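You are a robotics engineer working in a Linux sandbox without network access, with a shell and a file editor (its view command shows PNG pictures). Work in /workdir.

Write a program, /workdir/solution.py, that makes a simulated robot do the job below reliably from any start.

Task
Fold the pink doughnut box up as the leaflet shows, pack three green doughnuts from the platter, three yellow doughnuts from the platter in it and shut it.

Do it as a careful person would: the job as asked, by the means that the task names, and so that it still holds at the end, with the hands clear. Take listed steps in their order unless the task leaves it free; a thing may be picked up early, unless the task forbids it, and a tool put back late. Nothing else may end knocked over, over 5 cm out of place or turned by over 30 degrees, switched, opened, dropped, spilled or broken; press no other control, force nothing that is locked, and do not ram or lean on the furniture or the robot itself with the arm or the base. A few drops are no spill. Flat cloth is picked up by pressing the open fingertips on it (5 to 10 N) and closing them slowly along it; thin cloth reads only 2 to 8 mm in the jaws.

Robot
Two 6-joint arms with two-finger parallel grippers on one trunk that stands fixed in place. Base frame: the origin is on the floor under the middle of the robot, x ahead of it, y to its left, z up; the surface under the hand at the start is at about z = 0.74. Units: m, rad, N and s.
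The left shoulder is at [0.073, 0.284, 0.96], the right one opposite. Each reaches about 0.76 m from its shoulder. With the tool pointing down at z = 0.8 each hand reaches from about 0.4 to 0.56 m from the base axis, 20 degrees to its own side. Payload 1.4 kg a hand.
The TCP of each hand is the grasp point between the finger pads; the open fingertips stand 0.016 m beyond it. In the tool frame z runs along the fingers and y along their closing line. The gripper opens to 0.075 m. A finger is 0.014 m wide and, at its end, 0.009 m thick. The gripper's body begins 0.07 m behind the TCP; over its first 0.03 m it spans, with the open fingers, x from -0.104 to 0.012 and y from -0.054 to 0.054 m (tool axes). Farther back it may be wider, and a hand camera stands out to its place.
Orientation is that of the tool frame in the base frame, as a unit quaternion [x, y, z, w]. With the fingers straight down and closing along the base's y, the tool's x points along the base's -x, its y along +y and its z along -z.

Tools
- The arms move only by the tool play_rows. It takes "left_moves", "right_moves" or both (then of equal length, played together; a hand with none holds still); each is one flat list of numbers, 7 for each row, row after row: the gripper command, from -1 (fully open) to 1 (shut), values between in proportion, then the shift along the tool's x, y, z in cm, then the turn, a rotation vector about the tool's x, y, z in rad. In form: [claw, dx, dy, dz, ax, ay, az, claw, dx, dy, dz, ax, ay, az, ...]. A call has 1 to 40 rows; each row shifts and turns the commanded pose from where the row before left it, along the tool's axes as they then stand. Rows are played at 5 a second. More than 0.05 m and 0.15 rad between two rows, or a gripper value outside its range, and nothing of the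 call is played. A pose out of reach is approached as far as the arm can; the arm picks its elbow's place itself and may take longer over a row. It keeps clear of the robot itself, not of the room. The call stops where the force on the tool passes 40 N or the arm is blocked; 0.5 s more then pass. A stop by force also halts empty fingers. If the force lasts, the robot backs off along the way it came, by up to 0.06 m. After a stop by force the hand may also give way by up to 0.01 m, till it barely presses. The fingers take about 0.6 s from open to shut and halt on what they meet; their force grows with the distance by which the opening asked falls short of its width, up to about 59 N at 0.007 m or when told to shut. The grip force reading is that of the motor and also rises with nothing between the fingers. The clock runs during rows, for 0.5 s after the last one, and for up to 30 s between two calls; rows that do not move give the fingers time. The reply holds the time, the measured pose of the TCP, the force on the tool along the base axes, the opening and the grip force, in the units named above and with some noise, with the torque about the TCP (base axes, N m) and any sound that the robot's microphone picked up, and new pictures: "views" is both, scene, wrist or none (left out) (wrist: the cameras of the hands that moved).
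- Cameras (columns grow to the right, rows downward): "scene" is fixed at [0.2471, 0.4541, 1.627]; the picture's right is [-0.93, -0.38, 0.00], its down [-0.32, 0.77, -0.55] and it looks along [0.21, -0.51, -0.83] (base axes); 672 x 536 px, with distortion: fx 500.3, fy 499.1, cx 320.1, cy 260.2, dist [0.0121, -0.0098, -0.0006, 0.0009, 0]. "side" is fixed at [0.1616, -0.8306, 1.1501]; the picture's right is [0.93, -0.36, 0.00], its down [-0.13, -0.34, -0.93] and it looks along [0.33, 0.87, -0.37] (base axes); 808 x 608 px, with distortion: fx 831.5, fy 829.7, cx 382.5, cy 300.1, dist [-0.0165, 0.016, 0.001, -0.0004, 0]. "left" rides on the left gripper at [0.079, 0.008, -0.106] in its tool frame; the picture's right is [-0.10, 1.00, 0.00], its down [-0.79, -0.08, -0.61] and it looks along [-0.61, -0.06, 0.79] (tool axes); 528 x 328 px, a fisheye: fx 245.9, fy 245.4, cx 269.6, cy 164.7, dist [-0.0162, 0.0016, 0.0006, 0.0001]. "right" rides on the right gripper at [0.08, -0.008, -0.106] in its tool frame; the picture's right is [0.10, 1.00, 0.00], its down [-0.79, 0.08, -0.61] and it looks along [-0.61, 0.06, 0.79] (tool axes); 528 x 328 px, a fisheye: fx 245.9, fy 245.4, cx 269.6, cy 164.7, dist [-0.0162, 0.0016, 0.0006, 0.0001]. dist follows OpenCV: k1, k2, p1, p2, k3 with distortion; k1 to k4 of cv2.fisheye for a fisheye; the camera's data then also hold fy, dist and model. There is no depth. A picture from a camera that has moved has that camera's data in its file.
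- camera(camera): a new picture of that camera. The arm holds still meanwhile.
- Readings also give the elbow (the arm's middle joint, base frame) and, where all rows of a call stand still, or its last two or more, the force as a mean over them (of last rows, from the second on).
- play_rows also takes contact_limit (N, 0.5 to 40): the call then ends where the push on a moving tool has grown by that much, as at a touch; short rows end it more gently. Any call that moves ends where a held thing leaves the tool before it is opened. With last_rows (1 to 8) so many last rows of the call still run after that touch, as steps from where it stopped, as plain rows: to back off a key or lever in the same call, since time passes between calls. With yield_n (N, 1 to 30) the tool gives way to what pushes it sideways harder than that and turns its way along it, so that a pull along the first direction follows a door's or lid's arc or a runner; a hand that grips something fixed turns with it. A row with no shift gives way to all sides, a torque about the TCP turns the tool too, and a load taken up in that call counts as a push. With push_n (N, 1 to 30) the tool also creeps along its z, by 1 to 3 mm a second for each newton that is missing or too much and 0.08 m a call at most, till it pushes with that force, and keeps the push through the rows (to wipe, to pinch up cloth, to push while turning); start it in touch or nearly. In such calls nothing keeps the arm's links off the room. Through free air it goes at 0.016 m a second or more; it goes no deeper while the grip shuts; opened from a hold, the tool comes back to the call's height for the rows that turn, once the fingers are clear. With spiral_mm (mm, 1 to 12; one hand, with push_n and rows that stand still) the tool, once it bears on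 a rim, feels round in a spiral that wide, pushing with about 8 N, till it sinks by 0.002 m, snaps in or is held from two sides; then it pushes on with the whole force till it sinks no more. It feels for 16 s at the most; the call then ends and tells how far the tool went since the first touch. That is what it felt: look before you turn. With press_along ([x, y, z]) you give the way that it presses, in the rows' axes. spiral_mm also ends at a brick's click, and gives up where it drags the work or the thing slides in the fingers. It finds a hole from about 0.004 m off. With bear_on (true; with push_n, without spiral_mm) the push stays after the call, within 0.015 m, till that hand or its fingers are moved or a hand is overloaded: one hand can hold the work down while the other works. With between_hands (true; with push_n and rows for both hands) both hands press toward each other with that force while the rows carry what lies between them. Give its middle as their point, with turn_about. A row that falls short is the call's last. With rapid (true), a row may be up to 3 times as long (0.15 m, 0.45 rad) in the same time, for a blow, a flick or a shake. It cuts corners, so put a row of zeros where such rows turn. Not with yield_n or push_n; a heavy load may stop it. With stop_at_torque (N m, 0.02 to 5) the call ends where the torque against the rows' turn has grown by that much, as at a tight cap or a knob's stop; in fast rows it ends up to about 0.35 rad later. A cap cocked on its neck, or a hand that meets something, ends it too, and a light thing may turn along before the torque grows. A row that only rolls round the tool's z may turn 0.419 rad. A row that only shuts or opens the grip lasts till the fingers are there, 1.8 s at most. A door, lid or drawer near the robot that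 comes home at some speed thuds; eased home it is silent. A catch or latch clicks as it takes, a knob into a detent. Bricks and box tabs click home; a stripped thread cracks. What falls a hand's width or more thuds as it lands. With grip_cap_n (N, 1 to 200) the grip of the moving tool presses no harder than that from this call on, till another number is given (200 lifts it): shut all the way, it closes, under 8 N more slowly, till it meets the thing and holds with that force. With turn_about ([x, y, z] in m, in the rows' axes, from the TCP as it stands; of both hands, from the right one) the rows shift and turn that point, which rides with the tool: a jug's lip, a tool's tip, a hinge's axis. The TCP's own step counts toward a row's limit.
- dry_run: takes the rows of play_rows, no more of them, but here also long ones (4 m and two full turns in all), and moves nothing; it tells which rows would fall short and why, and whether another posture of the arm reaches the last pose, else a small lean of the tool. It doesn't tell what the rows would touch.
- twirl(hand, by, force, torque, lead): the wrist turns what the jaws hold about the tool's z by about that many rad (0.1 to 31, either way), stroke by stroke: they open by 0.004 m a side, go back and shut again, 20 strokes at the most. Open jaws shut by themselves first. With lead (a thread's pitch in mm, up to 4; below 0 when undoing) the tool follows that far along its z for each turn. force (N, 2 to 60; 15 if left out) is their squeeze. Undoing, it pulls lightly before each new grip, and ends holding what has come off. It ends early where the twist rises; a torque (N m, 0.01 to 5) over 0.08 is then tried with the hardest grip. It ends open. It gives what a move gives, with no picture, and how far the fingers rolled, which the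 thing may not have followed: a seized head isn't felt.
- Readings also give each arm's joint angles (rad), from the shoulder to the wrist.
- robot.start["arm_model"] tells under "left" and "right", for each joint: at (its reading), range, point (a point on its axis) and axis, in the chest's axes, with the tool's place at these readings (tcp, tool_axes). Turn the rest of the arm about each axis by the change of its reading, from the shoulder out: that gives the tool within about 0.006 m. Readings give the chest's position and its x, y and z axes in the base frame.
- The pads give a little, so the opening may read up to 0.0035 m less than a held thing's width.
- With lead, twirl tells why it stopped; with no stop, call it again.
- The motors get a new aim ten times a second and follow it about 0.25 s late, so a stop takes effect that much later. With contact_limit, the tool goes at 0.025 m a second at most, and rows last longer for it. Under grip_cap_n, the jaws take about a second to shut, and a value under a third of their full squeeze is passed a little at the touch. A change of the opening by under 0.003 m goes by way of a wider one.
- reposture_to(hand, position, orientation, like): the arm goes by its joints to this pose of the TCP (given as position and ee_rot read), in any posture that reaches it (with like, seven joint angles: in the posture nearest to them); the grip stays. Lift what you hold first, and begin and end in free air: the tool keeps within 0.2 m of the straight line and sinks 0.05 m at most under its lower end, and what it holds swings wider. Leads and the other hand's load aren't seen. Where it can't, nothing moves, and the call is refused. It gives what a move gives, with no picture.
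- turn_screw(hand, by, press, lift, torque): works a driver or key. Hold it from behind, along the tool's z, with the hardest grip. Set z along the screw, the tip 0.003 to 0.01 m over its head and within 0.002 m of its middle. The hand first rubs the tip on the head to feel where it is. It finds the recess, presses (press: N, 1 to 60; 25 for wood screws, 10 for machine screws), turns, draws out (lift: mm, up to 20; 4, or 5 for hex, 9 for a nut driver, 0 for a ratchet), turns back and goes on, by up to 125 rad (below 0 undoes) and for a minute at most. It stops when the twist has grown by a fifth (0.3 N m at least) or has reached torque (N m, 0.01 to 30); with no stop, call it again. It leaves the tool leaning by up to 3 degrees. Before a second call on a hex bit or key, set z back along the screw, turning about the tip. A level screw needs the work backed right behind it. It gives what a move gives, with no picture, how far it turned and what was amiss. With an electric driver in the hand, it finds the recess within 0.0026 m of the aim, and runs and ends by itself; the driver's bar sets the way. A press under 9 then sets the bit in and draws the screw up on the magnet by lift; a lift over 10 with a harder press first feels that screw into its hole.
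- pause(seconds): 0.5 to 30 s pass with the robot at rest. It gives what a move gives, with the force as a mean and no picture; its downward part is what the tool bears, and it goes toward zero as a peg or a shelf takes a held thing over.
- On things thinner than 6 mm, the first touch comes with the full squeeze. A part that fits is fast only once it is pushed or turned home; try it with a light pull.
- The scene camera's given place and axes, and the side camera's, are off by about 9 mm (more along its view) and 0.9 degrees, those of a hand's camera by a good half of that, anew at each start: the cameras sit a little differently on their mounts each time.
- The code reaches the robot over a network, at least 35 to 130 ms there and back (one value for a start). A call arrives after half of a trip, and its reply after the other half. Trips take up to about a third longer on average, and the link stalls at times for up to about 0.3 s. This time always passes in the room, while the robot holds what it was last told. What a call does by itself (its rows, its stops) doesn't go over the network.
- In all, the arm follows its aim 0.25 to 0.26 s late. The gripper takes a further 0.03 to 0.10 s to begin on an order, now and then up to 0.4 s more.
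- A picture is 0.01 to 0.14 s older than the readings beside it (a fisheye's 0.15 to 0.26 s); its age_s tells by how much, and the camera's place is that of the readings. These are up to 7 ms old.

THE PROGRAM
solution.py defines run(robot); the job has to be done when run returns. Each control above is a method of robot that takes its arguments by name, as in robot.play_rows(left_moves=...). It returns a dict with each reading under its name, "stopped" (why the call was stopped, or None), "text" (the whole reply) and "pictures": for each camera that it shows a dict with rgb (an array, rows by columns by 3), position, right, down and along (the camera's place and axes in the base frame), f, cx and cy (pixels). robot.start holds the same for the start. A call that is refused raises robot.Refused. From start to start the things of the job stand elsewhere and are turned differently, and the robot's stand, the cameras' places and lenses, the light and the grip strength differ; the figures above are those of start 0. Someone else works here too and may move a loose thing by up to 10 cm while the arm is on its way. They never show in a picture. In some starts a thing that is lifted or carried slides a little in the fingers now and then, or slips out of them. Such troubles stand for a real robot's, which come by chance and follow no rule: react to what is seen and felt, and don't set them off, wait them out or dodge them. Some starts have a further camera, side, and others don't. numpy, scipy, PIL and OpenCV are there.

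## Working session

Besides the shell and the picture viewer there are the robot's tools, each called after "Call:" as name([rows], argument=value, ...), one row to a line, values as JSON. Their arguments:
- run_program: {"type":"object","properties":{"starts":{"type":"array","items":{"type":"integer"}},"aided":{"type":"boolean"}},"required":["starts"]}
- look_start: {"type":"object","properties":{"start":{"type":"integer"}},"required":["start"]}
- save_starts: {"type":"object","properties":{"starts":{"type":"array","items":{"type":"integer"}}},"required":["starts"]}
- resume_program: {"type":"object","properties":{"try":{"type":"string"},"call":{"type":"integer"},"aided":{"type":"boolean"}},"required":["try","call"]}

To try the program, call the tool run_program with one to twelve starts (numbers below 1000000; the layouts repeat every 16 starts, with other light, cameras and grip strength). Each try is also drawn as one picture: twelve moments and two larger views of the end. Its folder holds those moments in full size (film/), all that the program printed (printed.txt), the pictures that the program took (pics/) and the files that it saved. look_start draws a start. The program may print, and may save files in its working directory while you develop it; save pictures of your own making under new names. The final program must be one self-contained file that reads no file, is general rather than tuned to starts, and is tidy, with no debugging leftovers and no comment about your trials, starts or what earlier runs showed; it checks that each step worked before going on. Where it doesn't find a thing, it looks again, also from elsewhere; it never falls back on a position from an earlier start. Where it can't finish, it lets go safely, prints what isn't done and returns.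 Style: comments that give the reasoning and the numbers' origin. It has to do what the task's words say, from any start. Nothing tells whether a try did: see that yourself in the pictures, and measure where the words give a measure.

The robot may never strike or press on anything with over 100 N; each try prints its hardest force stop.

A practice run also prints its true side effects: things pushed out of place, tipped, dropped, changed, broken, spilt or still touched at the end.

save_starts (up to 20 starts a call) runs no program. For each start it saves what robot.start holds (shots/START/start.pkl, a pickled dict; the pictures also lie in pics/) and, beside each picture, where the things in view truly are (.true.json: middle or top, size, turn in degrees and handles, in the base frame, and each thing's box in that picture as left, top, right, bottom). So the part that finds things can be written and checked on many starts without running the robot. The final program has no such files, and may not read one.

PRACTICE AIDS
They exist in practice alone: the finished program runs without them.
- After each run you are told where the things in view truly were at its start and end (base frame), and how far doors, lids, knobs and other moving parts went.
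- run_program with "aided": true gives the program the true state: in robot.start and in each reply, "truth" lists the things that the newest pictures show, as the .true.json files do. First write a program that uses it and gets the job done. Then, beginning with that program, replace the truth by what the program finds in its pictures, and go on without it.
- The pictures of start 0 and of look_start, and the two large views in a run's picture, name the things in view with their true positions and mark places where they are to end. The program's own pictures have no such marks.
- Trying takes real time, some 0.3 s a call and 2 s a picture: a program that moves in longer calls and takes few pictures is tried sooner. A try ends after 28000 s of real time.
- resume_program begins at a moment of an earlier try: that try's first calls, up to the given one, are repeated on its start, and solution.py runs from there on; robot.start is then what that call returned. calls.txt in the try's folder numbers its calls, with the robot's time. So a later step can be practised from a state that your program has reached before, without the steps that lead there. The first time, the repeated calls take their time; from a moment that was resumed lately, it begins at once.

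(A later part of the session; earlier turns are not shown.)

Call:
run_program(starts=[1020,1021,1022,1023,1024,1025,1026,1027,1028,1029,1030,1032])

```text
start 1020: the program ran to its end; ended at 1160 s after 308 calls; force stops 0; side effects: none; picture: runs/102_start1020/film.png
truly, at the start (base frame, m): pink doughnut box middle [0.399, 0.234, 0.741], turned -7.0 degrees; green doughnut middle [0.421, -0.054, 0.755], turned 114.0 degrees; pink doughnut box inside top [0.399, 0.236, 0.743], turned -7.0 degrees; green doughnut middle [0.448, -0.207, 0.755], turned -170.0 degrees; green doughnut middle [0.511, -0.117, 0.755], turned 43.0 degrees; yellow doughnut middle [0.525, -0.193, 0.755], turned -99.0 degrees; yellow doughnut middle [0.435, -0.13, 0.755], turned -28.0 degrees; yellow doughnut middle [0.498, -0.04, 0.755], turned -175.0 degrees; purple t-shirt middle [0.375, -0.473, 0.77]; pink doughnut box front wall middle [0.386, 0.129, 0.741], turned to -0.0 degrees (shut 90.0, open 0.0); pink doughnut box wall top middle [0.383, 0.101, 0.741], turned to -0.0 degrees (shut 90.0, open 0.0); washing basket middle [0.37, -0.465, 0.762], turned -90.0 degrees; pink doughnut box inner wall middle [0.38, 0.074, 0.741], turned to -0.0 degrees (shut 90.0, open 0.0); pink doughnut box left front ear middle [0.254, 0.143, 0.741], turned to -0.0 degrees (shut 90.0, open 0.0); pink doughnut box left side middle [0.266, 0.25, 0.741], turned to 0.0 degrees (shut 90.0, open 0.0); pink doughnut box right front ear middle [0.519, 0.112, 0.741], turned to -0.0 degrees (shut 90.0, open 0.0)
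truly, at the end (base frame, m): pink doughnut box middle [0.339, 0.123, 0.741], turned -2.0 degrees; green doughnut middle [0.408, 0.157, 0.754], turned 29.0 degrees; pink doughnut box inside top [0.339, 0.125, 0.743], turned -2.0 degrees; green doughnut middle [0.28, 0.157, 0.754], turned 168.0 degrees; green doughnut middle [0.406, 0.096, 0.754], turned 176.0 degrees; yellow doughnut middle [0.273, 0.094, 0.754], turned 95.0 degrees; yellow doughnut middle [0.344, 0.164, 0.754], turned -20.0 degrees; yellow doughnut middle [0.348, 0.094, 0.754], turned -75.0 degrees; purple t-shirt middle [0.375, -0.473, 0.77]; washing basket middle [0.37, -0.465, 0.762], turned -90.0 degrees; pink doughnut box left back ear middle [0.26, 0.204, 0.766], turned to 89.4 degrees (shut 90.0, open 0.0); pink doughnut box back wall middle [0.341, 0.206, 0.766], turned to 87.3 degrees (shut 90.0, open 0.0); pink doughnut box right back ear middle [0.423, 0.199, 0.766], turned to 89.4 degrees (shut 90.0, open 0.0); platter middle [0.474, -0.123, 0.746], turned 10.0 degrees; pink doughnut box lid middle [0.339, 0.13, 0.792], turned to 91.8 degrees (shut 90.0, open 0.0); pink doughnut box left lid wing middle [0.234, 0.13, 0.773], turned to 87.8 degrees (shut 90.0, open 0.0)
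truly, parts that move: pink doughnut box front wall turns from 90 (shut) to 0 (open) degrees: -0 at the start, -0 to 90.7 on the way, 89.5 at the end; pink doughnut box wall top turns from 90 (shut) to 0 (open) degrees: -0 at the start, -0 to 97.8 on the way, 80.4 at the end; pink doughnut box inner wall turns from 90 (shut) to 0 (open) degrees: -0 at the start, -0 to 110.3 on the way, 98.6 at the end; pink doughnut box left front ear turns from 90 (shut) to 0 (open) degrees: -0 at the start, -34.1 to 143.6 on the way, 89.6 at the end; pink doughnut box left side turns from 90 (shut) to 0 (open) degrees: 0 at the start, 0 to 149.5 on the way, 89 at the end; pink doughnut box right front ear turns from 90 (shut) to 0 (open) degrees: -0 at the start, -43.3 to 137.6 on the way, 89.6 at the end; pink doughnut box left back ear turns from 90 (shut) to 0 (open) degrees: 0 at the start, -34.6 to 144.5 on the way, 89.4 at the end; pink doughnut box back wall turns from 90 (shut) to 0 (open) degrees: -0 at the start, -1.6 to 90.5 on the way, 87.3 at the end
The box is folded, holds three green and three yellow doughnuts, and is shut.

start 1021: the program ran to its end; ended at 1170 s after 299 calls; force stops 0; side effects: none; picture: runs/102_start1021/film.png
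truly, at the start (base frame, m): pink doughnut box middle [0.398, 0.18, 0.741], turned 34.0 degrees; green doughnut middle [0.357, -0.176, 0.755], turned -53.0 degrees; pink doughnut box inside top [0.397, 0.182, 0.743], turned 34.0 degrees; green doughnut middle [0.274, -0.103, 0.755], turned 94.0 degrees; green doughnut middle [0.43, -0.093, 0.755], turned 18.0 degrees; yellow doughnut middle [0.352, -0.098, 0.755], turned -124.0 degrees; yellow doughnut middle [0.435, -0.171, 0.755], turned 89.0 degrees; yellow doughnut middle [0.279, -0.181, 0.755], turned 165.0 degrees; pink doughnut box left side middle [0.287, 0.106, 0.741], turned to 0.0 degrees (shut 90.0, open 0.0); platter middle [0.355, -0.137, 0.746], turned -86.0 degrees; pink doughnut box left front ear middle [0.347, 0.017, 0.741], turned to -0.0 degrees (shut 90.0, open 0.0); pink doughnut box front wall middle [0.457, 0.092, 0.741], turned to -0.0 degrees (shut 90.0, open 0.0); pink doughnut box wall top middle [0.473, 0.069, 0.741], turned to -0.0 degrees (shut 90.0, open 0.0); pink doughnut box left back ear middle [0.228, 0.194, 0.741], turned to 0.0 degrees (shut 90.0, open 0.0); pink doughnut box inner wall middle [0.488, 0.046, 0.741], turned to -0.0 degrees (shut 90.0, open 0.0); pink doughnut box back wall middle [0.338, 0.268, 0.741], turned to -0.0 degrees (shut 90.0, open 0.0)
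truly, at the end (base frame, m): pink doughnut box middle [0.347, 0.062, 0.741], turned -2.0 degrees; green doughnut middle [0.409, 0.091, 0.754], turned -88.0 degrees; pink doughnut box inside top [0.347, 0.063, 0.743], turned -2.0 degrees; green doughnut middle [0.275, 0.106, 0.754], turned -133.0 degrees; green doughnut middle [0.408, 0.032, 0.754], turned -88.0 degrees; yellow doughnut middle [0.278, 0.027, 0.754], turned -1.0 degrees; yellow doughnut middle [0.342, 0.093, 0.754], turned -63.0 degrees; yellow doughnut middle [0.349, 0.027, 0.754], turned 76.0 degrees; purple t-shirt middle [0.375, -0.523, 0.77]; washing basket middle [0.37, -0.515, 0.762], turned -90.0 degrees; platter middle [0.355, -0.138, 0.746], turned -86.0 degrees; pink doughnut box wall top middle [0.344, -0.017, 0.791], turned to 80.0 degrees (shut 90.0, open 0.0); pink doughnut box left front ear middle [0.264, -0.013, 0.766], turned to 89.6 degrees (shut 90.0, open 0.0); pink doughnut box front wall middle [0.344, -0.02, 0.766], turned to 89.5 degrees (shut 90.0, open 0.0); pink doughnut box inner wall middle [0.344, -0.013, 0.768], turned to 99.1 degrees (shut 90.0, open 0.0); pink doughnut box lid flap middle [0.344, -0.008, 0.773], turned to 87.8 degrees (shut 90.0, open 0.0)
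truly, parts that move: pink doughnut box left side turns from 90 (shut) to 0 (open) degrees: 0 at the start, 0 to 148.9 on the way, 89.2 at the end; pink doughnut box left front ear turns from 90 (shut) to 0 (open) degrees: -0 at the start, -31.2 to 143.9 on the way, 89.6 at the end; pink doughnut box front wall turns from 90 (shut) to 0 (open) degrees: -0 at the start, -0 to 90.7 on the way, 89.5 at the end; pink doughnut box wall top turns from 90 (shut) to 0 (open) degrees: -0 at the start, -0 to 97.7 on the way, 80 at the end; pink doughnut box left back ear turns from 90 (shut) to 0 (open) degrees: 0 at the start, -31.7 to 144.9 on the way, 85 at the end; pink doughnut box inner wall turns from 90 (shut) to 0 (open) degrees: -0 at the start, -0 to 108.9 on the way, 99.1 at the end; pink doughnut box back wall turns from 90 (shut) to 0 (open) degrees: -0 at the start, -1.5 to 90.5 on the way, 90.5 at the end; pink doughnut box lid turns from 90 (shut) to 0 (open) degrees: -0 at the start, -0.4 to 92 on the way, 91.7 at the end
The box is folded, holds three green and three yellow doughnuts, and is shut.

start 1022: the program ran to its end; ended at 682 s after 141 calls; force stops 0; side effects: none; picture: runs/102_start1022/film.png
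truly, at the start (base frame, m): pink doughnut box middle [0.449, 0.244, 0.741], turned -5.0 degrees; green doughnut middle [0.445, -0.131, 0.755], turned -69.0 degrees; pink doughnut box inside top [0.449, 0.245, 0.743], turned -5.0 degrees; green doughnut middle [0.385, -0.039, 0.755], turned 78.0 degrees; green doughnut middle [0.537, -0.07, 0.755], turned 2.0 degrees; yellow doughnut middle [0.522, -0.147, 0.755], turned 73.0 degrees; yellow doughnut middle [0.369, -0.115, 0.755], turned 149.0 degrees; yellow doughnut middle [0.461, -0.054, 0.755], turned -140.0 degrees; pink doughnut box left front ear middle [0.307, 0.148, 0.741], turned to -0.0 degrees (shut 90.0, open 0.0); pink doughnut box left side middle [0.316, 0.255, 0.741], turned to 0.0 degrees (shut 90.0, open 0.0); pink doughnut box front wall middle [0.44, 0.138, 0.741], turned to -0.0 degrees (shut 90.0, open 0.0); pink doughnut box wall top middle [0.437, 0.11, 0.741], turned to -0.0 degrees (shut 90.0, open 0.0); pink doughnut box inner wall middle [0.435, 0.083, 0.741], turned to -0.0 degrees (shut 90.0, open 0.0); pink doughnut box left back ear middle [0.326, 0.361, 0.741], turned to 0.0 degrees (shut 90.0, open 0.0); purple t-shirt middle [0.425, -0.473, 0.77]; pink doughnut box back wall middle [0.459, 0.349, 0.741], turned to -0.0 degrees (shut 90.0, open 0.0)
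truly, at the end (base frame, m): pink doughnut box middle [0.368, 0.194, 0.742], turned 0.0 degrees; green doughnut middle [0.445, -0.131, 0.755], turned -69.0 degrees; pink doughnut box inside top [0.368, 0.195, 0.743], turned 0.0 degrees; green doughnut middle [0.385, -0.039, 0.755], turned 78.0 degrees; green doughnut middle [0.537, -0.07, 0.755], turned 2.0 degrees; yellow doughnut middle [0.522, -0.147, 0.755], turned 73.0 degrees; yellow doughnut middle [0.369, -0.115, 0.755], turned 149.0 degrees; yellow doughnut middle [0.461, -0.055, 0.755], turned -140.0 degrees; pink doughnut box left lid wing middle [0.243, 0.403, 0.742], turned to 0.2 degrees (shut 90.0, open 0.0); pink doughnut box lid flap middle [0.366, 0.497, 0.742], turned to 0.0 degrees (shut 90.0, open 0.0); pink doughnut box lid middle [0.367, 0.401, 0.741], turned to 0.1 degrees (shut 90.0, open 0.0); pink doughnut box left back ear middle [0.25, 0.298, 0.766], turned to -14.9 degrees (shut 90.0, open 0.0); purple t-shirt middle [0.425, -0.473, 0.77]; washing basket middle [0.42, -0.465, 0.762], turned -90.0 degrees; pink doughnut box back wall middle [0.367, 0.3, 0.742], turned to -0.1 degrees (shut 90.0, open 0.0); pink doughnut box right lid wing middle [0.49, 0.405, 0.742], turned to 0.2 degrees (shut 90.0, open 0.0)
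truly, parts that move: pink doughnut box left front ear turns from 90 (shut) to 0 (open) degrees: -0 at the start, -31.8 to 145.5 on the way, 84.4 at the end; pink doughnut box left side turns from 90 (shut) to 0 (open) degrees: 0 at the start, 0 to 149 on the way, 87.9 at the end; pink doughnut box front wall turns from 90 (shut) to 0 (open) degrees: -0 at the start, -0 to 56.3 on the way, 9.3 at the end; pink doughnut box wall top turns from 90 (shut) to 0 (open) degrees: -0 at the start, -0 to 8.3 on the way, 1.1 at the end; pink doughnut box inner wall turns from 90 (shut) to 0 (open) degrees: -0 at the start, -0 to 6.9 on the way, 1.2 at the end; pink doughnut box left back ear turns from 90 (shut) to 0 (open) degrees: 0 at the start, -32.3 to 0.1 on the way, -14.9 at the end; pink doughnut box back wall turns from 90 (shut) to 0 (open) degrees: -0 at the start, -1.7 to 0.1 on the way, -0.1 at the end; pink doughnut box left lid wing turns from 90 (shut) to 0 (open) degrees: 0 at the start, 0 to 0.2 on the way, 0.2 at the end
Stopped: the box could not be made out. Not done: rolling the front wall over the ears, turning the back ears in, creasing the lid's wings and flap, raising the back wall, packing the doughnuts, shutting the lid.

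start 1023: the program ran to its end; ended at 1344 s after 345 calls; force stops 0; side effects: none; picture: runs/102_start1023/film.png
truly, at the start (base frame, m): pink doughnut box middle [0.499, 0.125, 0.741], turned -4.0 degrees; green doughnut middle [0.407, -0.294, 0.755], turned 163.0 degrees; pink doughnut box inside top [0.5, 0.127, 0.743], turned -4.0 degrees; green doughnut middle [0.452, -0.144, 0.755], turned 88.0 degrees; green doughnut middle [0.504, -0.241, 0.755], turned 16.0 degrees; yellow doughnut middle [0.482, -0.316, 0.755], turned -125.0 degrees; yellow doughnut middle [0.43, -0.219, 0.755], turned -55.0 degrees; yellow doughnut middle [0.527, -0.166, 0.755], turned 158.0 degrees; pink doughnut box left front ear middle [0.359, 0.027, 0.741], turned to -0.0 degrees (shut 90.0, open 0.0); pink doughnut box left side middle [0.366, 0.135, 0.741], turned to 0.0 degrees (shut 90.0, open 0.0); platter middle [0.467, -0.23, 0.746], turned -17.0 degrees; pink doughnut box left back ear middle [0.374, 0.24, 0.741], turned to 0.0 degrees (shut 90.0, open 0.0); pink doughnut box front wall middle [0.492, 0.019, 0.741], turned to -0.0 degrees (shut 90.0, open 0.0); pink doughnut box wall top middle [0.49, -0.009, 0.741], turned to -0.0 degrees (shut 90.0, open 0.0); pink doughnut box inner wall middle [0.488, -0.036, 0.741], turned to -0.0 degrees (shut 90.0, open 0.0); pink doughnut box back wall middle [0.507, 0.231, 0.741], turned to -0.0 degrees (shut 90.0, open 0.0)
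truly, at the end (base frame, m): pink doughnut box middle [0.404, 0.062, 0.741], turned -4.0 degrees; green doughnut middle [0.47, 0.1, 0.754], turned 38.0 degrees; pink doughnut box inside top [0.404, 0.063, 0.743], turned -4.0 degrees; green doughnut middle [0.341, 0.099, 0.754], turned 115.0 degrees; green doughnut middle [0.468, 0.028, 0.754], turned 103.0 degrees; yellow doughnut middle [0.334, 0.03, 0.754], turned -96.0 degrees; yellow doughnut middle [0.408, 0.094, 0.754], turned 130.0 degrees; yellow doughnut middle [0.404, 0.028, 0.754], turned -100.0 degrees; platter middle [0.467, -0.23, 0.746], turned -17.0 degrees; purple t-shirt middle [0.475, -0.573, 0.77]; washing basket middle [0.47, -0.565, 0.762], turned -90.0 degrees; pink doughnut box left front ear middle [0.319, -0.011, 0.766], turned to 89.6 degrees (shut 90.0, open 0.0); pink doughnut box left back ear middle [0.328, 0.145, 0.766], turned to 89.4 degrees (shut 90.0, open 0.0); pink doughnut box wall top middle [0.399, -0.017, 0.791], turned to 81.4 degrees (shut 90.0, open 0.0); pink doughnut box front wall middle [0.398, -0.02, 0.766], turned to 89.5 degrees (shut 90.0, open 0.0); pink doughnut box inner wall middle [0.399, -0.013, 0.767], turned to 97.7 degrees (shut 90.0, open 0.0)
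truly, parts that move: pink doughnut box left front ear turns from 90 (shut) to 0 (open) degrees: -0 at the start, -32.1 to 144.7 on the way, 89.6 at the end; pink doughnut box left side turns from 90 (shut) to 0 (open) degrees: 0 at the start, 0 to 149.1 on the way, 89.1 at the end; pink doughnut box left back ear turns from 90 (shut) to 0 (open) degrees: 0 at the start, -32.6 to 144.1 on the way, 89.4 at the end; pink doughnut box front wall turns from 90 (shut) to 0 (open) degrees: -0 at the start, -0 to 90.7 on the way, 89.5 at the end; pink doughnut box wall top turns from 90 (shut) to 0 (open) degrees: -0 at the start, -0 to 98.5 on the way, 81.4 at the end; pink doughnut box inner wall turns from 90 (shut) to 0 (open) degrees: -0 at the start, -0 to 107.6 on the way, 97.7 at the end; pink doughnut box back wall turns from 90 (shut) to 0 (open) degrees: -0 at the start, -1.6 to 90.5 on the way, 90.5 at the end; pink doughnut box left lid wing turns from 90 (shut) to 0 (open) degrees: 0 at the start, 0 to 147.1 on the way, 87.8 at the end
The box is folded, holds three green and three yellow doughnuts, and is shut.

start 1024: the program ran to its end; ended at 1299 s after 337 calls; force stops 3, the hardest at 40 N; side effects: none; picture: runs/102_start1024/film.png
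truly, at the start (base frame, m): pink doughnut box middle [0.498, 0.026, 0.741], turned -1.0 degrees; green doughnut middle [0.426, -0.252, 0.755], turned 73.0 degrees; pink doughnut box inside top [0.498, 0.027, 0.743], turned -1.0 degrees; green doughnut middle [0.478, -0.349, 0.755], turned -74.0 degrees; green doughnut middle [0.576, -0.296, 0.755], turned -3.0 degrees; yellow doughnut middle [0.553, -0.371, 0.755], turned 68.0 degrees; yellow doughnut middle [0.501, -0.274, 0.755], turned -145.0 degrees; yellow doughnut middle [0.404, -0.326, 0.755], turned 144.0 degrees; pink doughnut box left front ear middle [0.363, -0.08, 0.741], turned to -0.0 degrees (shut 90.0, open 0.0); pink doughnut box left side middle [0.364, 0.027, 0.741], turned to 0.0 degrees (shut 90.0, open 0.0); pink doughnut box left back ear middle [0.365, 0.133, 0.741], turned to 0.0 degrees (shut 90.0, open 0.0); pink doughnut box front wall middle [0.497, -0.081, 0.741], turned to -0.0 degrees (shut 90.0, open 0.0); pink doughnut box wall top middle [0.496, -0.108, 0.741], turned to -0.0 degrees (shut 90.0, open 0.0); pink doughnut box inner wall middle [0.496, -0.136, 0.741], turned to -0.0 degrees (shut 90.0, open 0.0); pink doughnut box back wall middle [0.499, 0.132, 0.741], turned to -0.0 degrees (shut 90.0, open 0.0); pink doughnut box left lid wing middle [0.377, 0.237, 0.741], turned to 0.0 degrees (shut 90.0, open 0.0)
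truly, at the end (base frame, m): pink doughnut box middle [0.409, 0.072, 0.741], turned 1.0 degrees; green doughnut middle [0.478, 0.106, 0.754], turned -3.0 degrees; pink doughnut box inside top [0.409, 0.074, 0.743], turned 1.0 degrees; green doughnut middle [0.339, 0.11, 0.754], turned -134.0 degrees; green doughnut middle [0.472, 0.048, 0.754], turned 89.0 degrees; yellow doughnut middle [0.346, 0.037, 0.754], turned 7.0 degrees; yellow doughnut middle [0.403, 0.103, 0.754], turned -12.0 degrees; yellow doughnut middle [0.411, 0.045, 0.754], turned 156.0 degrees; platter middle [0.491, -0.311, 0.746], turned -107.0 degrees; pink doughnut box left front ear middle [0.33, -0.007, 0.766], turned to 89.6 degrees (shut 90.0, open 0.0); pink doughnut box wall top middle [0.41, -0.006, 0.791], turned to 81.6 degrees (shut 90.0, open 0.0); pink doughnut box left back ear middle [0.327, 0.15, 0.766], turned to 89.4 degrees (shut 90.0, open 0.0); purple t-shirt middle [0.475, -0.623, 0.77]; washing basket middle [0.47, -0.615, 0.762], turned -90.0 degrees; pink doughnut box front wall middle [0.41, -0.01, 0.766], turned to 89.5 degrees (shut 90.0, open 0.0); pink doughnut box inner wall middle [0.41, -0.002, 0.767], turned to 97.5 degrees (shut 90.0, open 0.0)
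truly, parts that move: pink doughnut box left front ear turns from 90 (shut) to 0 (open) degrees: -0 at the start, -34.3 to 145.9 on the way, 89.6 at the end; pink doughnut box left side turns from 90 (shut) to 0 (open) degrees: 0 at the start, 0 to 149.6 on the way, 89.5 at the end; pink doughnut box left back ear turns from 90 (shut) to 0 (open) degrees: 0 at the start, -34.8 to 145.1 on the way, 89.4 at the end; pink doughnut box front wall turns from 90 (shut) to 0 (open) degrees: -0 at the start, -0 to 90.7 on the way, 89.5 at the end; pink doughnut box wall top turns from 90 (shut) to 0 (open) degrees: -0 at the start, -0 to 98.4 on the way, 81.6 at the end; pink doughnut box inner wall turns from 90 (shut) to 0 (open) degrees: -0 at the start, -0 to 110.1 on the way, 97.5 at the end; pink doughnut box back wall turns from 90 (shut) to 0 (open) degrees: -0 at the start, -1.6 to 90.5 on the way, 90.5 at the end; pink doughnut box left lid wing turns from 90 (shut) to 0 (open) degrees: 0 at the start, 0 to 148.4 on the way, 87.9 at the end
The box is folded, holds three green and three yellow doughnuts, and is shut.

start 1025: the program ran to its end; ended at 1296 s after 334 calls; force stops 0; side effects: none; picture: runs/102_start1025/film.png
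truly, at the start (base frame, m): pink doughnut box middle [0.381, 0.263, 0.741], turned -7.0 degrees; green doughnut middle [0.353, -0.08, 0.755], turned -164.0 degrees; pink doughnut box inside top [0.381, 0.265, 0.743], turned -7.0 degrees; green doughnut middle [0.428, 0.001, 0.755], turned 125.0 degrees; green doughnut middle [0.508, -0.074, 0.755], turned -88.0 degrees; yellow doughnut middle [0.35, -0.002, 0.755], turned -93.0 degrees; yellow doughnut middle [0.506, 0.004, 0.755], turned -17.0 degrees; yellow doughnut middle [0.43, -0.077, 0.755], turned 54.0 degrees; purple t-shirt middle [0.375, -0.423, 0.77]; washing basket middle [0.37, -0.415, 0.762], turned -90.0 degrees; pink doughnut box front wall middle [0.368, 0.157, 0.741], turned to -0.0 degrees (shut 90.0, open 0.0); pink doughnut box wall top middle [0.364, 0.13, 0.741], turned to -0.0 degrees (shut 90.0, open 0.0); pink doughnut box left side middle [0.249, 0.28, 0.741], turned to 0.0 degrees (shut 90.0, open 0.0); pink doughnut box left front ear middle [0.235, 0.173, 0.741], turned to -0.0 degrees (shut 90.0, open 0.0); pink doughnut box inner wall middle [0.36, 0.103, 0.741], turned to -0.0 degrees (shut 90.0, open 0.0); pink doughnut box back wall middle [0.395, 0.368, 0.741], turned to -0.0 degrees (shut 90.0, open 0.0)
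truly, at the end (base frame, m): pink doughnut box middle [0.349, 0.147, 0.741], turned 1.0 degrees; green doughnut middle [0.412, 0.19, 0.754], turned -107.0 degrees; pink doughnut box inside top [0.348, 0.149, 0.743], turned 1.0 degrees; green doughnut middle [0.282, 0.181, 0.754], turned 141.0 degrees; green doughnut middle [0.419, 0.126, 0.754], turned 179.0 degrees; yellow doughnut middle [0.275, 0.111, 0.754], turned 23.0 degrees; yellow doughnut middle [0.346, 0.179, 0.754], turned -138.0 degrees; yellow doughnut middle [0.347, 0.116, 0.754], turned 148.0 degrees; purple t-shirt middle [0.375, -0.423, 0.77]; washing basket middle [0.37, -0.415, 0.762], turned -90.0 degrees; pink doughnut box left back ear middle [0.265, 0.224, 0.766], turned to 89.4 degrees (shut 90.0, open 0.0); pink doughnut box back wall middle [0.347, 0.23, 0.766], turned to 87.3 degrees (shut 90.0, open 0.0); pink doughnut box lid middle [0.348, 0.154, 0.791], turned to 91.9 degrees (shut 90.0, open 0.0); pink doughnut box left lid wing middle [0.243, 0.149, 0.773], turned to 87.8 degrees (shut 90.0, open 0.0); pink doughnut box left side middle [0.239, 0.145, 0.766], turned to 89.5 degrees (shut 90.0, open 0.0); platter middle [0.429, -0.038, 0.746], turned 92.0 degrees
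truly, parts that move: pink doughnut box front wall turns from 90 (shut) to 0 (open) degrees: -0 at the start, -0 to 91 on the way, 89.5 at the end; pink doughnut box wall top turns from 90 (shut) to 0 (open) degrees: -0 at the start, -0 to 97.6 on the way, 80.7 at the end; pink doughnut box left side turns from 90 (shut) to 0 (open) degrees: 0 at the start, 0 to 148.9 on the way, 89.5 at the end; pink doughnut box left front ear turns from 90 (shut) to 0 (open) degrees: -0 at the start, -31.5 to 135.9 on the way, 89.6 at the end; pink doughnut box inner wall turns from 90 (shut) to 0 (open) degrees: -0 at the start, -0 to 109.7 on the way, 98.3 at the end; pink doughnut box back wall turns from 90 (shut) to 0 (open) degrees: -0 at the start, -0.3 to 90.5 on the way, 87.3 at the end; pink doughnut box left back ear turns from 90 (shut) to 0 (open) degrees: 0 at the start, -32.1 to 142.4 on the way, 89.4 at the end; pink doughnut box left lid wing turns from 90 (shut) to 0 (open) degrees: 0 at the start, 0 to 146.6 on the way, 87.8 at the end
The box is folded, holds three green and three yellow doughnuts, and is shut.

start 1026: the program ran to its end; ended at 1225 s after 320 calls; force stops 1, the hardest at 40 N; side effects: none; picture: runs/102_start1026/film.png
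truly, at the start (base frame, m): pink doughnut box middle [0.403, 0.178, 0.741], turned -12.0 degrees; green doughnut middle [0.382, -0.198, 0.755], turned -28.0 degrees; pink doughnut box inside top [0.403, 0.18, 0.743], turned -12.0 degrees; green doughnut middle [0.276, -0.167, 0.755], turned 119.0 degrees; green doughnut middle [0.413, -0.092, 0.755], turned 43.0 degrees; yellow doughnut middle [0.45, -0.161, 0.755], turned 114.0 degrees; yellow doughnut middle [0.313, -0.236, 0.755], turned -170.0 degrees; yellow doughnut middle [0.344, -0.13, 0.755], turned -99.0 degrees; pink doughnut box left front ear middle [0.25, 0.1, 0.741], turned to -0.0 degrees (shut 90.0, open 0.0); platter middle [0.363, -0.164, 0.746], turned -61.0 degrees; pink doughnut box wall top middle [0.376, 0.047, 0.741], turned to -0.0 degrees (shut 90.0, open 0.0); pink doughnut box inner wall middle [0.37, 0.02, 0.741], turned to -0.0 degrees (shut 90.0, open 0.0); pink doughnut box front wall middle [0.381, 0.074, 0.741], turned to -0.0 degrees (shut 90.0, open 0.0); pink doughnut box left side middle [0.272, 0.205, 0.741], turned to 0.0 degrees (shut 90.0, open 0.0); pink doughnut box right front ear middle [0.512, 0.046, 0.741], turned to -0.0 degrees (shut 90.0, open 0.0); pink doughnut box left back ear middle [0.294, 0.309, 0.741], turned to 0.0 degrees (shut 90.0, open 0.0)
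truly, at the end (base frame, m): pink doughnut box middle [0.342, 0.07, 0.741], turned -3.0 degrees; green doughnut middle [0.406, 0.111, 0.754], turned 96.0 degrees; pink doughnut box inside top [0.342, 0.071, 0.743], turned -3.0 degrees; yellow doughnut middle [0.276, 0.04, 0.754], turned 85.0 degrees; yellow doughnut middle [0.338, 0.041, 0.754], turned 160.0 degrees; purple t-shirt middle [0.375, -0.523, 0.77]; washing basket middle [0.37, -0.515, 0.762], turned -90.0 degrees; platter middle [0.363, -0.164, 0.746], turned -61.0 degrees; pink doughnut box left back ear middle [0.264, 0.152, 0.766], turned to 89.4 degrees (shut 90.0, open 0.0); pink doughnut box back wall middle [0.346, 0.152, 0.766], turned to 87.3 degrees (shut 90.0, open 0.0); pink doughnut box wall top middle [0.338, -0.009, 0.791], turned to 81.3 degrees (shut 90.0, open 0.0); pink doughnut box left front ear middle [0.258, -0.005, 0.766], turned to 89.6 degrees (shut 90.0, open 0.0); pink doughnut box front wall middle [0.338, -0.012, 0.766], turned to 89.5 degrees (shut 90.0, open 0.0); pink doughnut box inner wall middle [0.338, -0.005, 0.767], turned to 97.7 degrees (shut 90.0, open 0.0); pink doughnut box lid flap middle [0.338, 0.0, 0.773], turned to 87.8 degrees (shut 90.0, open 0.0); pink doughnut box right back ear middle [0.427, 0.144, 0.766], turned to 89.4 degrees (shut 90.0, open 0.0)
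truly, parts that move: pink doughnut box left front ear turns from 90 (shut) to 0 (open) degrees: -0 at the start, -30.1 to 145 on the way, 89.6 at the end; pink doughnut box wall top turns from 90 (shut) to 0 (open) degrees: -0 at the start, -0 to 97.7 on the way, 81.3 at the end; pink doughnut box inner wall turns from 90 (shut) to 0 (open) degrees: -0 at the start, -0 to 110.6 on the way, 97.7 at the end; pink doughnut box front wall turns from 90 (shut) to 0 (open) degrees: -0 at the start, -0 to 90.8 on the way, 89.5 at the end; pink doughnut box left side turns from 90 (shut) to 0 (open) degrees: 0 at the start, 0 to 148.6 on the way, 88.9 at the end; pink doughnut box right front ear turns from 90 (shut) to 0 (open) degrees: -0 at the start, -44 to 134.3 on the way, 89.6 at the end; pink doughnut box left back ear turns from 90 (shut) to 0 (open) degrees: 0 at the start, -30.6 to 143.8 on the way, 89.4 at the end; pink doughnut box left lid wing turns from 90 (shut) to 0 (open) degrees: 0 at the start, 0 to 146.6 on the way, 86.5 at the end
The box is folded, holds three green and three yellow doughnuts, and is shut.

start 1027: the program ran to its end; ended at 1254 s after 333 calls; force stops 1, the hardest at 40 N; side effects: none; picture: runs/102_start1027/film.png
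truly, at the start (base frame, m): pink doughnut box middle [0.355, 0.124, 0.741], turned -8.0 degrees; green doughnut middle [0.46, -0.286, 0.755], turned -77.0 degrees; pink doughnut box inside top [0.356, 0.126, 0.743], turned -8.0 degrees; green doughnut middle [0.464, -0.13, 0.755], turned -1.0 degrees; green doughnut middle [0.384, -0.206, 0.755], turned -148.0 degrees; yellow doughnut middle [0.462, -0.208, 0.755], turned 141.0 degrees; yellow doughnut middle [0.382, -0.284, 0.755], turned -6.0 degrees; yellow doughnut middle [0.386, -0.128, 0.755], turned 70.0 degrees; pink doughnut box left front ear middle [0.209, 0.035, 0.741], turned to -0.0 degrees (shut 90.0, open 0.0); pink doughnut box front wall middle [0.341, 0.018, 0.741], turned to -0.0 degrees (shut 90.0, open 0.0); platter middle [0.423, -0.207, 0.746], turned 179.0 degrees; pink doughnut box wall top middle [0.338, -0.009, 0.741], turned to -0.0 degrees (shut 90.0, open 0.0); pink doughnut box left side middle [0.223, 0.141, 0.741], turned to 0.0 degrees (shut 90.0, open 0.0); pink doughnut box inner wall middle [0.334, -0.036, 0.741], turned to -0.0 degrees (shut 90.0, open 0.0); pink doughnut box left back ear middle [0.237, 0.246, 0.741], turned to 0.0 degrees (shut 90.0, open 0.0); pink doughnut box back wall middle [0.369, 0.229, 0.741], turned to -0.0 degrees (shut 90.0, open 0.0)
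truly, at the end (base frame, m): pink doughnut box middle [0.359, 0.072, 0.741], turned 8.0 degrees; green doughnut middle [0.416, 0.117, 0.754], turned 80.0 degrees; pink doughnut box inside top [0.358, 0.074, 0.743], turned 8.0 degrees; green doughnut middle [0.289, 0.1, 0.754], turned -131.0 degrees; green doughnut middle [0.428, 0.054, 0.754], turned 140.0 degrees; yellow doughnut middle [0.299, 0.036, 0.754], turned -175.0 degrees; yellow doughnut middle [0.359, 0.12, 0.754], turned 61.0 degrees; yellow doughnut middle [0.365, 0.047, 0.754], turned 8.0 degrees; platter middle [0.427, -0.201, 0.746], turned 178.0 degrees; purple t-shirt middle [0.325, -0.573, 0.77]; washing basket middle [0.32, -0.565, 0.762], turned -90.0 degrees; pink doughnut box left front ear middle [0.291, -0.017, 0.766], turned to 89.6 degrees (shut 90.0, open 0.0); pink doughnut box wall top middle [0.37, -0.006, 0.791], turned to 81.3 degrees (shut 90.0, open 0.0); pink doughnut box front wall middle [0.37, -0.009, 0.766], turned to 89.5 degrees (shut 90.0, open 0.0); pink doughnut box inner wall middle [0.369, -0.002, 0.767], turned to 97.8 degrees (shut 90.0, open 0.0); pink doughnut box lid flap middle [0.369, 0.002, 0.774], turned to 88.0 degrees (shut 90.0, open 0.0)
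truly, parts that move: pink doughnut box left front ear turns from 90 (shut) to 0 (open) degrees: -0 at the start, -30.5 to 141.2 on the way, 89.6 at the end; pink doughnut box front wall turns from 90 (shut) to 0 (open) degrees: -0 at the start, -0 to 91.3 on the way, 89.5 at the end; pink doughnut box wall top turns from 90 (shut) to 0 (open) degrees: -0 at the start, -0 to 97.5 on the way, 81.3 at the end; pink doughnut box left side turns from 90 (shut) to 0 (open) degrees: 0 at the start, 0 to 148.7 on the way, 89 at the end; pink doughnut box inner wall turns from 90 (shut) to 0 (open) degrees: -0 at the start, -0 to 109.3 on the way, 97.8 at the end; pink doughnut box left back ear turns from 90 (shut) to 0 (open) degrees: 0 at the start, -31 to 144.8 on the way, 84.6 at the end; pink doughnut box back wall turns from 90 (shut) to 0 (open) degrees: -0 at the start, -1.6 to 90.5 on the way, 90.5 at the end; pink doughnut box left lid wing turns from 90 (shut) to 0 (open) degrees: 0 at the start, 0 to 145.8 on the way, 87.8 at the end
The box is folded, holds three green and three yellow doughnuts, and is shut.

start 1028: the program ran to its end; ended at 1285 s after 334 calls; force stops 0; side effects: none; picture: runs/102_start1028/film.png
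truly, at the start (base frame, m): pink doughnut box middle [0.452, 0.09, 0.741], turned 17.0 degrees; green doughnut middle [0.57, -0.253, 0.755], turned -11.0 degrees; pink doughnut box inside top [0.451, 0.092, 0.743], turned 17.0 degrees; green doughnut middle [0.429, -0.187, 0.755], turned 65.0 degrees; green doughnut middle [0.466, -0.291, 0.755], turned -82.0 degrees; yellow doughnut middle [0.499, -0.22, 0.755], turned -153.0 degrees; yellow doughnut middle [0.396, -0.258, 0.755], turned 136.0 degrees; yellow doughnut middle [0.537, -0.324, 0.755], turned 60.0 degrees; pink doughnut box left side middle [0.324, 0.052, 0.741], turned to 0.0 degrees (shut 90.0, open 0.0); pink doughnut box left front ear middle [0.355, -0.051, 0.741], turned to -0.0 degrees (shut 90.0, open 0.0); pink doughnut box left back ear middle [0.294, 0.153, 0.741], turned to 0.0 degrees (shut 90.0, open 0.0); pink doughnut box front wall middle [0.482, -0.012, 0.741], turned to -0.0 degrees (shut 90.0, open 0.0); pink doughnut box wall top middle [0.49, -0.038, 0.741], turned to -0.0 degrees (shut 90.0, open 0.0); pink doughnut box back wall middle [0.421, 0.192, 0.741], turned to -0.0 degrees (shut 90.0, open 0.0); pink doughnut box inner wall middle [0.498, -0.065, 0.741], turned to -0.0 degrees (shut 90.0, open 0.0); pink doughnut box left lid wing middle [0.273, 0.256, 0.741], turned to 0.0 degrees (shut 90.0, open 0.0)
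truly, at the end (base frame, m): pink doughnut box middle [0.359, 0.046, 0.741], turned 0.0 degrees; green doughnut middle [0.423, 0.077, 0.754], turned 96.0 degrees; pink doughnut box inside top [0.359, 0.048, 0.743], turned 0.0 degrees; green doughnut middle [0.291, 0.086, 0.754], turned 139.0 degrees; green doughnut middle [0.423, 0.021, 0.754], turned 92.0 degrees; yellow doughnut middle [0.288, 0.014, 0.754], turned -16.0 degrees; yellow doughnut middle [0.353, 0.079, 0.754], turned -77.0 degrees; yellow doughnut middle [0.368, 0.016, 0.754], turned 93.0 degrees; platter middle [0.487, -0.256, 0.746], turned -115.0 degrees; purple t-shirt middle [0.425, -0.573, 0.77]; washing basket middle [0.42, -0.565, 0.762], turned -90.0 degrees; pink doughnut box wall top middle [0.358, -0.032, 0.791], turned to 82.0 degrees (shut 90.0, open 0.0); pink doughnut box left front ear middle [0.278, -0.032, 0.766], turned to 89.6 degrees (shut 90.0, open 0.0); pink doughnut box front wall middle [0.358, -0.036, 0.766], turned to 89.5 degrees (shut 90.0, open 0.0); pink doughnut box inner wall middle [0.358, -0.029, 0.767], turned to 97.1 degrees (shut 90.0, open 0.0); pink doughnut box lid flap middle [0.358, -0.024, 0.772], turned to 87.6 degrees (shut 90.0, open 0.0)
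truly, parts that move: pink doughnut box left side turns from 90 (shut) to 0 (open) degrees: 0 at the start, 0 to 148.2 on the way, 88.9 at the end; pink doughnut box left front ear turns from 90 (shut) to 0 (open) degrees: -0 at the start, -28.3 to 143.5 on the way, 89.6 at the end; pink doughnut box left back ear turns from 90 (shut) to 0 (open) degrees: 0 at the start, -28.8 to 145.1 on the way, 84.6 at the end; pink doughnut box front wall turns from 90 (shut) to 0 (open) degrees: -0 at the start, -0.1 to 90.8 on the way, 89.5 at the end; pink doughnut box wall top turns from 90 (shut) to 0 (open) degrees: -0 at the start, -0 to 97.9 on the way, 82 at the end; pink doughnut box back wall turns from 90 (shut) to 0 (open) degrees: -0 at the start, -1.6 to 90.5 on the way, 90.5 at the end; pink doughnut box inner wall turns from 90 (shut) to 0 (open) degrees: -0 at the start, -0 to 109.1 on the way, 97.1 at the end; pink doughnut box left lid wing turns from 90 (shut) to 0 (open) degrees: 0 at the start, 0 to 146.9 on the way, 87.8 at the end
The box is folded, holds three green and three yellow doughnuts, and is shut.

start 1029: the program ran to its end; ended at 1201 s after 310 calls; force stops 0; side effects: none; picture: runs/102_start1029/film.png
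truly, at the start (base frame, m): pink doughnut box middle [0.394, 0.25, 0.741], turned -16.0 degrees; green doughnut middle [0.322, -0.102, 0.755], turned -179.0 degrees; pink doughnut box inside top [0.394, 0.252, 0.743], turned -16.0 degrees; green doughnut middle [0.429, -0.077, 0.755], turned -32.0 degrees; green doughnut middle [0.347, -0.21, 0.755], turned -108.0 degrees; yellow doughnut middle [0.388, -0.143, 0.755], turned 110.0 degrees; yellow doughnut middle [0.281, -0.169, 0.755], turned -37.0 degrees; yellow doughnut middle [0.363, -0.036, 0.755], turned 39.0 degrees; pink doughnut box front wall middle [0.365, 0.148, 0.741], turned to -0.0 degrees (shut 90.0, open 0.0); pink doughnut box wall top middle [0.357, 0.122, 0.741], turned to -0.0 degrees (shut 90.0, open 0.0); pink doughnut box inner wall middle [0.349, 0.095, 0.741], turned to -0.0 degrees (shut 90.0, open 0.0); pink doughnut box left front ear middle [0.236, 0.184, 0.741], turned to -0.0 degrees (shut 90.0, open 0.0); pink doughnut box right front ear middle [0.493, 0.11, 0.741], turned to -0.0 degrees (shut 90.0, open 0.0); pink doughnut box left side middle [0.266, 0.287, 0.741], turned to 0.0 degrees (shut 90.0, open 0.0); pink doughnut box right side middle [0.522, 0.214, 0.741], turned to 0.0 degrees (shut 90.0, open 0.0); platter middle [0.355, -0.123, 0.746], turned 148.0 degrees
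truly, at the end (base frame, m): pink doughnut box middle [0.358, 0.127, 0.741], turned 0.0 degrees; green doughnut middle [0.419, 0.16, 0.754], turned -106.0 degrees; pink doughnut box inside top [0.358, 0.129, 0.743], turned 0.0 degrees; green doughnut middle [0.287, 0.161, 0.754], turned -134.0 degrees; green doughnut middle [0.421, 0.103, 0.754], turned -168.0 degrees; yellow doughnut middle [0.291, 0.095, 0.754], turned 150.0 degrees; yellow doughnut middle [0.354, 0.168, 0.754], turned -179.0 degrees; yellow doughnut middle [0.361, 0.104, 0.754], turned 174.0 degrees; purple t-shirt middle [0.375, -0.523, 0.77]; washing basket middle [0.37, -0.515, 0.762], turned -90.0 degrees; platter middle [0.352, -0.125, 0.746], turned 149.0 degrees; pink doughnut box left back ear middle [0.276, 0.205, 0.766], turned to 89.4 degrees (shut 90.0, open 0.0); pink doughnut box back wall middle [0.358, 0.21, 0.766], turned to 87.3 degrees (shut 90.0, open 0.0); pink doughnut box right back ear middle [0.439, 0.206, 0.766], turned to 89.4 degrees (shut 90.0, open 0.0); pink doughnut box lid middle [0.358, 0.134, 0.792], turned to 91.7 degrees (shut 90.0, open 0.0); pink doughnut box left lid wing middle [0.253, 0.13, 0.773], turned to 87.8 degrees (shut 90.0, open 0.0)
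truly, parts that move: pink doughnut box front wall turns from 90 (shut) to 0 (open) degrees: -0 at the start, -0 to 90.8 on the way, 89.5 at the end; pink doughnut box wall top turns from 90 (shut) to 0 (open) degrees: -0 at the start, -0 to 97.6 on the way, 79.8 at the end; pink doughnut box inner wall turns from 90 (shut) to 0 (open) degrees: -0 at the start, -0 to 107.9 on the way, 99.2 at the end; pink doughnut box left front ear turns from 90 (shut) to 0 (open) degrees: -0 at the start, -30.3 to 144.7 on the way, 89.6 at the end; pink doughnut box right front ear turns from 90 (shut) to 0 (open) degrees: -0 at the start, -42.9 to 136.2 on the way, 89.6 at the end; pink doughnut box left side turns from 90 (shut) to 0 (open) degrees: 0 at the start, 0 to 148.7 on the way, 89.2 at the end; pink doughnut box right side turns from 90 (shut) to 0 (open) degrees: 0 at the start, 0 to 151.7 on the way, 89 at the end; pink doughnut box left back ear turns from 90 (shut) to 0 (open) degrees: 0 at the start, -30.8 to 145.2 on the way, 89.4 at the end
The box is folded, holds three green and three yellow doughnuts, and is shut.

start 1030: the program ran to its end; ended at 1360 s after 361 calls; force stops 2, the hardest at 40 N; side effects: none; picture: runs/102_start1030/film.png
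truly, at the start (base frame, m): pink doughnut box middle [0.41, 0.333, 0.741], turned 7.0 degrees; green doughnut middle [0.388, -0.13, 0.755], turned -53.0 degrees; pink doughnut box inside top [0.41, 0.335, 0.743], turned 7.0 degrees; green doughnut middle [0.305, -0.057, 0.755], turned 94.0 degrees; green doughnut middle [0.46, -0.046, 0.755], turned 18.0 degrees; yellow doughnut middle [0.383, -0.052, 0.755], turned -124.0 degrees; yellow doughnut middle [0.31, -0.135, 0.755], turned 165.0 degrees; yellow doughnut middle [0.466, -0.124, 0.755], turned 89.0 degrees; platter middle [0.385, -0.091, 0.746], turned -86.0 degrees; pink doughnut box left front ear middle [0.291, 0.21, 0.741], turned to -0.0 degrees (shut 90.0, open 0.0); pink doughnut box inner wall middle [0.431, 0.173, 0.741], turned to -0.0 degrees (shut 90.0, open 0.0); pink doughnut box wall top middle [0.427, 0.2, 0.741], turned to -0.0 degrees (shut 90.0, open 0.0); pink doughnut box front wall middle [0.424, 0.228, 0.741], turned to -0.0 degrees (shut 90.0, open 0.0); pink doughnut box left side middle [0.278, 0.316, 0.741], turned to 0.0 degrees (shut 90.0, open 0.0); pink doughnut box left back ear middle [0.265, 0.421, 0.741], turned to 0.0 degrees (shut 90.0, open 0.0); pink doughnut box right front ear middle [0.556, 0.243, 0.741], turned to -0.0 degrees (shut 90.0, open 0.0)
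truly, at the end (base frame, m): pink doughnut box middle [0.359, 0.1, 0.741], turned -3.0 degrees; green doughnut middle [0.418, 0.134, 0.754], turned -80.0 degrees; pink doughnut box inside top [0.359, 0.102, 0.743], turned -3.0 degrees; green doughnut middle [0.288, 0.142, 0.754], turned -41.0 degrees; green doughnut middle [0.426, 0.067, 0.754], turned 18.0 degrees; yellow doughnut middle [0.291, 0.072, 0.754], turned -1.0 degrees; yellow doughnut middle [0.359, 0.134, 0.754], turned 129.0 degrees; yellow doughnut middle [0.357, 0.07, 0.754], turned -105.0 degrees; purple t-shirt middle [0.375, -0.473, 0.77]; washing basket middle [0.37, -0.465, 0.762], turned -90.0 degrees; platter middle [0.385, -0.091, 0.746], turned -86.0 degrees; pink doughnut box left back ear middle [0.281, 0.183, 0.766], turned to 89.4 degrees (shut 90.0, open 0.0); pink doughnut box back wall middle [0.363, 0.183, 0.766], turned to 87.3 degrees (shut 90.0, open 0.0); pink doughnut box right back ear middle [0.444, 0.175, 0.766], turned to 89.4 degrees (shut 90.0, open 0.0); pink doughnut box wall top middle [0.355, 0.022, 0.791], turned to 80.9 degrees (shut 90.0, open 0.0); pink doughnut box lid middle [0.359, 0.107, 0.791], turned to 91.9 degrees (shut 90.0, open 0.0)
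truly, parts that move: pink doughnut box left front ear turns from 90 (shut) to 0 (open) degrees: -0 at the start, -26.3 to 142.1 on the way, 89.6 at the end; pink doughnut box inner wall turns from 90 (shut) to 0 (open) degrees: -0 at the start, -0 to 110 on the way, 98.1 at the end; pink doughnut box wall top turns from 90 (shut) to 0 (open) degrees: -0 at the start, -0 to 97.6 on the way, 80.9 at the end; pink doughnut box front wall turns from 90 (shut) to 0 (open) degrees: -0 at the start, -0 to 91.2 on the way, 89.5 at the end; pink doughnut box left side turns from 90 (shut) to 0 (open) degrees: 0 at the start, 0 to 147 on the way, 89.1 at the end; pink doughnut box left back ear turns from 90 (shut) to 0 (open) degrees: 0 at the start, -26.7 to 145.5 on the way, 89.4 at the end; pink doughnut box right front ear turns from 90 (shut) to 0 (open) degrees: -0 at the start, -44.2 to 133 on the way, 89.6 at the end; pink doughnut box back wall turns from 90 (shut) to 0 (open) degrees: -0 at the start, -1.5 to 90.5 on the way, 87.3 at the end
The box is folded, holds three green and three yellow doughnuts, and is shut.

start 1032: the program ran to its end; ended at 1312 s after 345 calls; force stops 2, the hardest at 40 N; side effects: none; picture: runs/102_start1032/film.png
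truly, at the start (base frame, m): pink doughnut box middle [0.456, 0.349, 0.741], turned 4.0 degrees; green doughnut middle [0.322, 0.01, 0.755], turned 119.0 degrees; pink doughnut box inside top [0.456, 0.351, 0.743], turned 4.0 degrees; green doughnut middle [0.361, -0.141, 0.755], turned -165.0 degrees; green doughnut middle [0.417, -0.046, 0.755], turned 48.0 degrees; yellow doughnut middle [0.437, -0.121, 0.755], turned -94.0 degrees; yellow doughnut middle [0.397, 0.03, 0.755], turned -170.0 degrees; yellow doughnut middle [0.342, -0.066, 0.755], turned -23.0 degrees; pink doughnut box left front ear middle [0.33, 0.234, 0.741], turned to -0.0 degrees (shut 90.0, open 0.0); pink doughnut box wall top middle [0.464, 0.215, 0.741], turned to -0.0 degrees (shut 90.0, open 0.0); pink doughnut box inner wall middle [0.466, 0.188, 0.741], turned to -0.0 degrees (shut 90.0, open 0.0); pink doughnut box front wall middle [0.463, 0.243, 0.741], turned to -0.0 degrees (shut 90.0, open 0.0); platter middle [0.379, -0.056, 0.746], turned 15.0 degrees; pink doughnut box left side middle [0.323, 0.341, 0.741], turned to 0.0 degrees (shut 90.0, open 0.0); pink doughnut box right front ear middle [0.596, 0.25, 0.741], turned to -0.0 degrees (shut 90.0, open 0.0); pink doughnut box left back ear middle [0.317, 0.447, 0.741], turned to 0.0 degrees (shut 90.0, open 0.0)
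truly, at the end (base frame, m): pink doughnut box middle [0.358, 0.194, 0.741], turned 1.0 degrees; green doughnut middle [0.416, 0.23, 0.754], turned 94.0 degrees; pink doughnut box inside top [0.358, 0.196, 0.743], turned 1.0 degrees; green doughnut middle [0.29, 0.225, 0.754], turned -121.0 degrees; green doughnut middle [0.424, 0.175, 0.754], turned 180.0 degrees; yellow doughnut middle [0.292, 0.158, 0.754], turned -77.0 degrees; yellow doughnut middle [0.357, 0.227, 0.754], turned -52.0 degrees; yellow doughnut middle [0.36, 0.164, 0.754], turned -94.0 degrees; purple t-shirt middle [0.425, -0.423, 0.77]; washing basket middle [0.42, -0.415, 0.762], turned -90.0 degrees; pink doughnut box left back ear middle [0.276, 0.272, 0.766], turned to 89.4 degrees (shut 90.0, open 0.0); pink doughnut box back wall middle [0.357, 0.277, 0.766], turned to 87.3 degrees (shut 90.0, open 0.0); pink doughnut box right back ear middle [0.439, 0.274, 0.766], turned to 89.4 degrees (shut 90.0, open 0.0); pink doughnut box lid middle [0.358, 0.202, 0.792], turned to 91.9 degrees (shut 90.0, open 0.0); pink doughnut box left lid wing middle [0.253, 0.197, 0.773], turned to 87.8 degrees (shut 90.0, open 0.0); pink doughnut box left side middle [0.249, 0.193, 0.766], turned to 89.5 degrees (shut 90.0, open 0.0)
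truly, parts that move: pink doughnut box left front ear turns from 90 (shut) to 0 (open) degrees: -0 at the start, -32.7 to 143.9 on the way, 89.6 at the end; pink doughnut box wall top turns from 90 (shut) to 0 (open) degrees: -0 at the start, -0 to 97.6 on the way, 79.7 at the end; pink doughnut box inner wall turns from 90 (shut) to 0 (open) degrees: -0 at the start, -0 to 108.9 on the way, 99.3 at the end; pink doughnut box front wall turns from 90 (shut) to 0 (open) degrees: -0 at the start, -0 to 90.7 on the way, 89.5 at the end; pink doughnut box left side turns from 90 (shut) to 0 (open) degrees: 0 at the start, 0 to 149.2 on the way, 89.5 at the end; pink doughnut box right front ear turns from 90 (shut) to 0 (open) degrees: -0 at the start, -43 to 136.1 on the way, 89.6 at the end; pink doughnut box left back ear turns from 90 (shut) to 0 (open) degrees: 0 at the start, -33.1 to 144.1 on the way, 89.4 at the end; pink doughnut box right side turns from 90 (shut) to 0 (open) degrees: 0 at the start, 0 to 151.7 on the way, 90.3 at the end
The box is folded, holds three green and three yellow doughnuts, and is shut.
```

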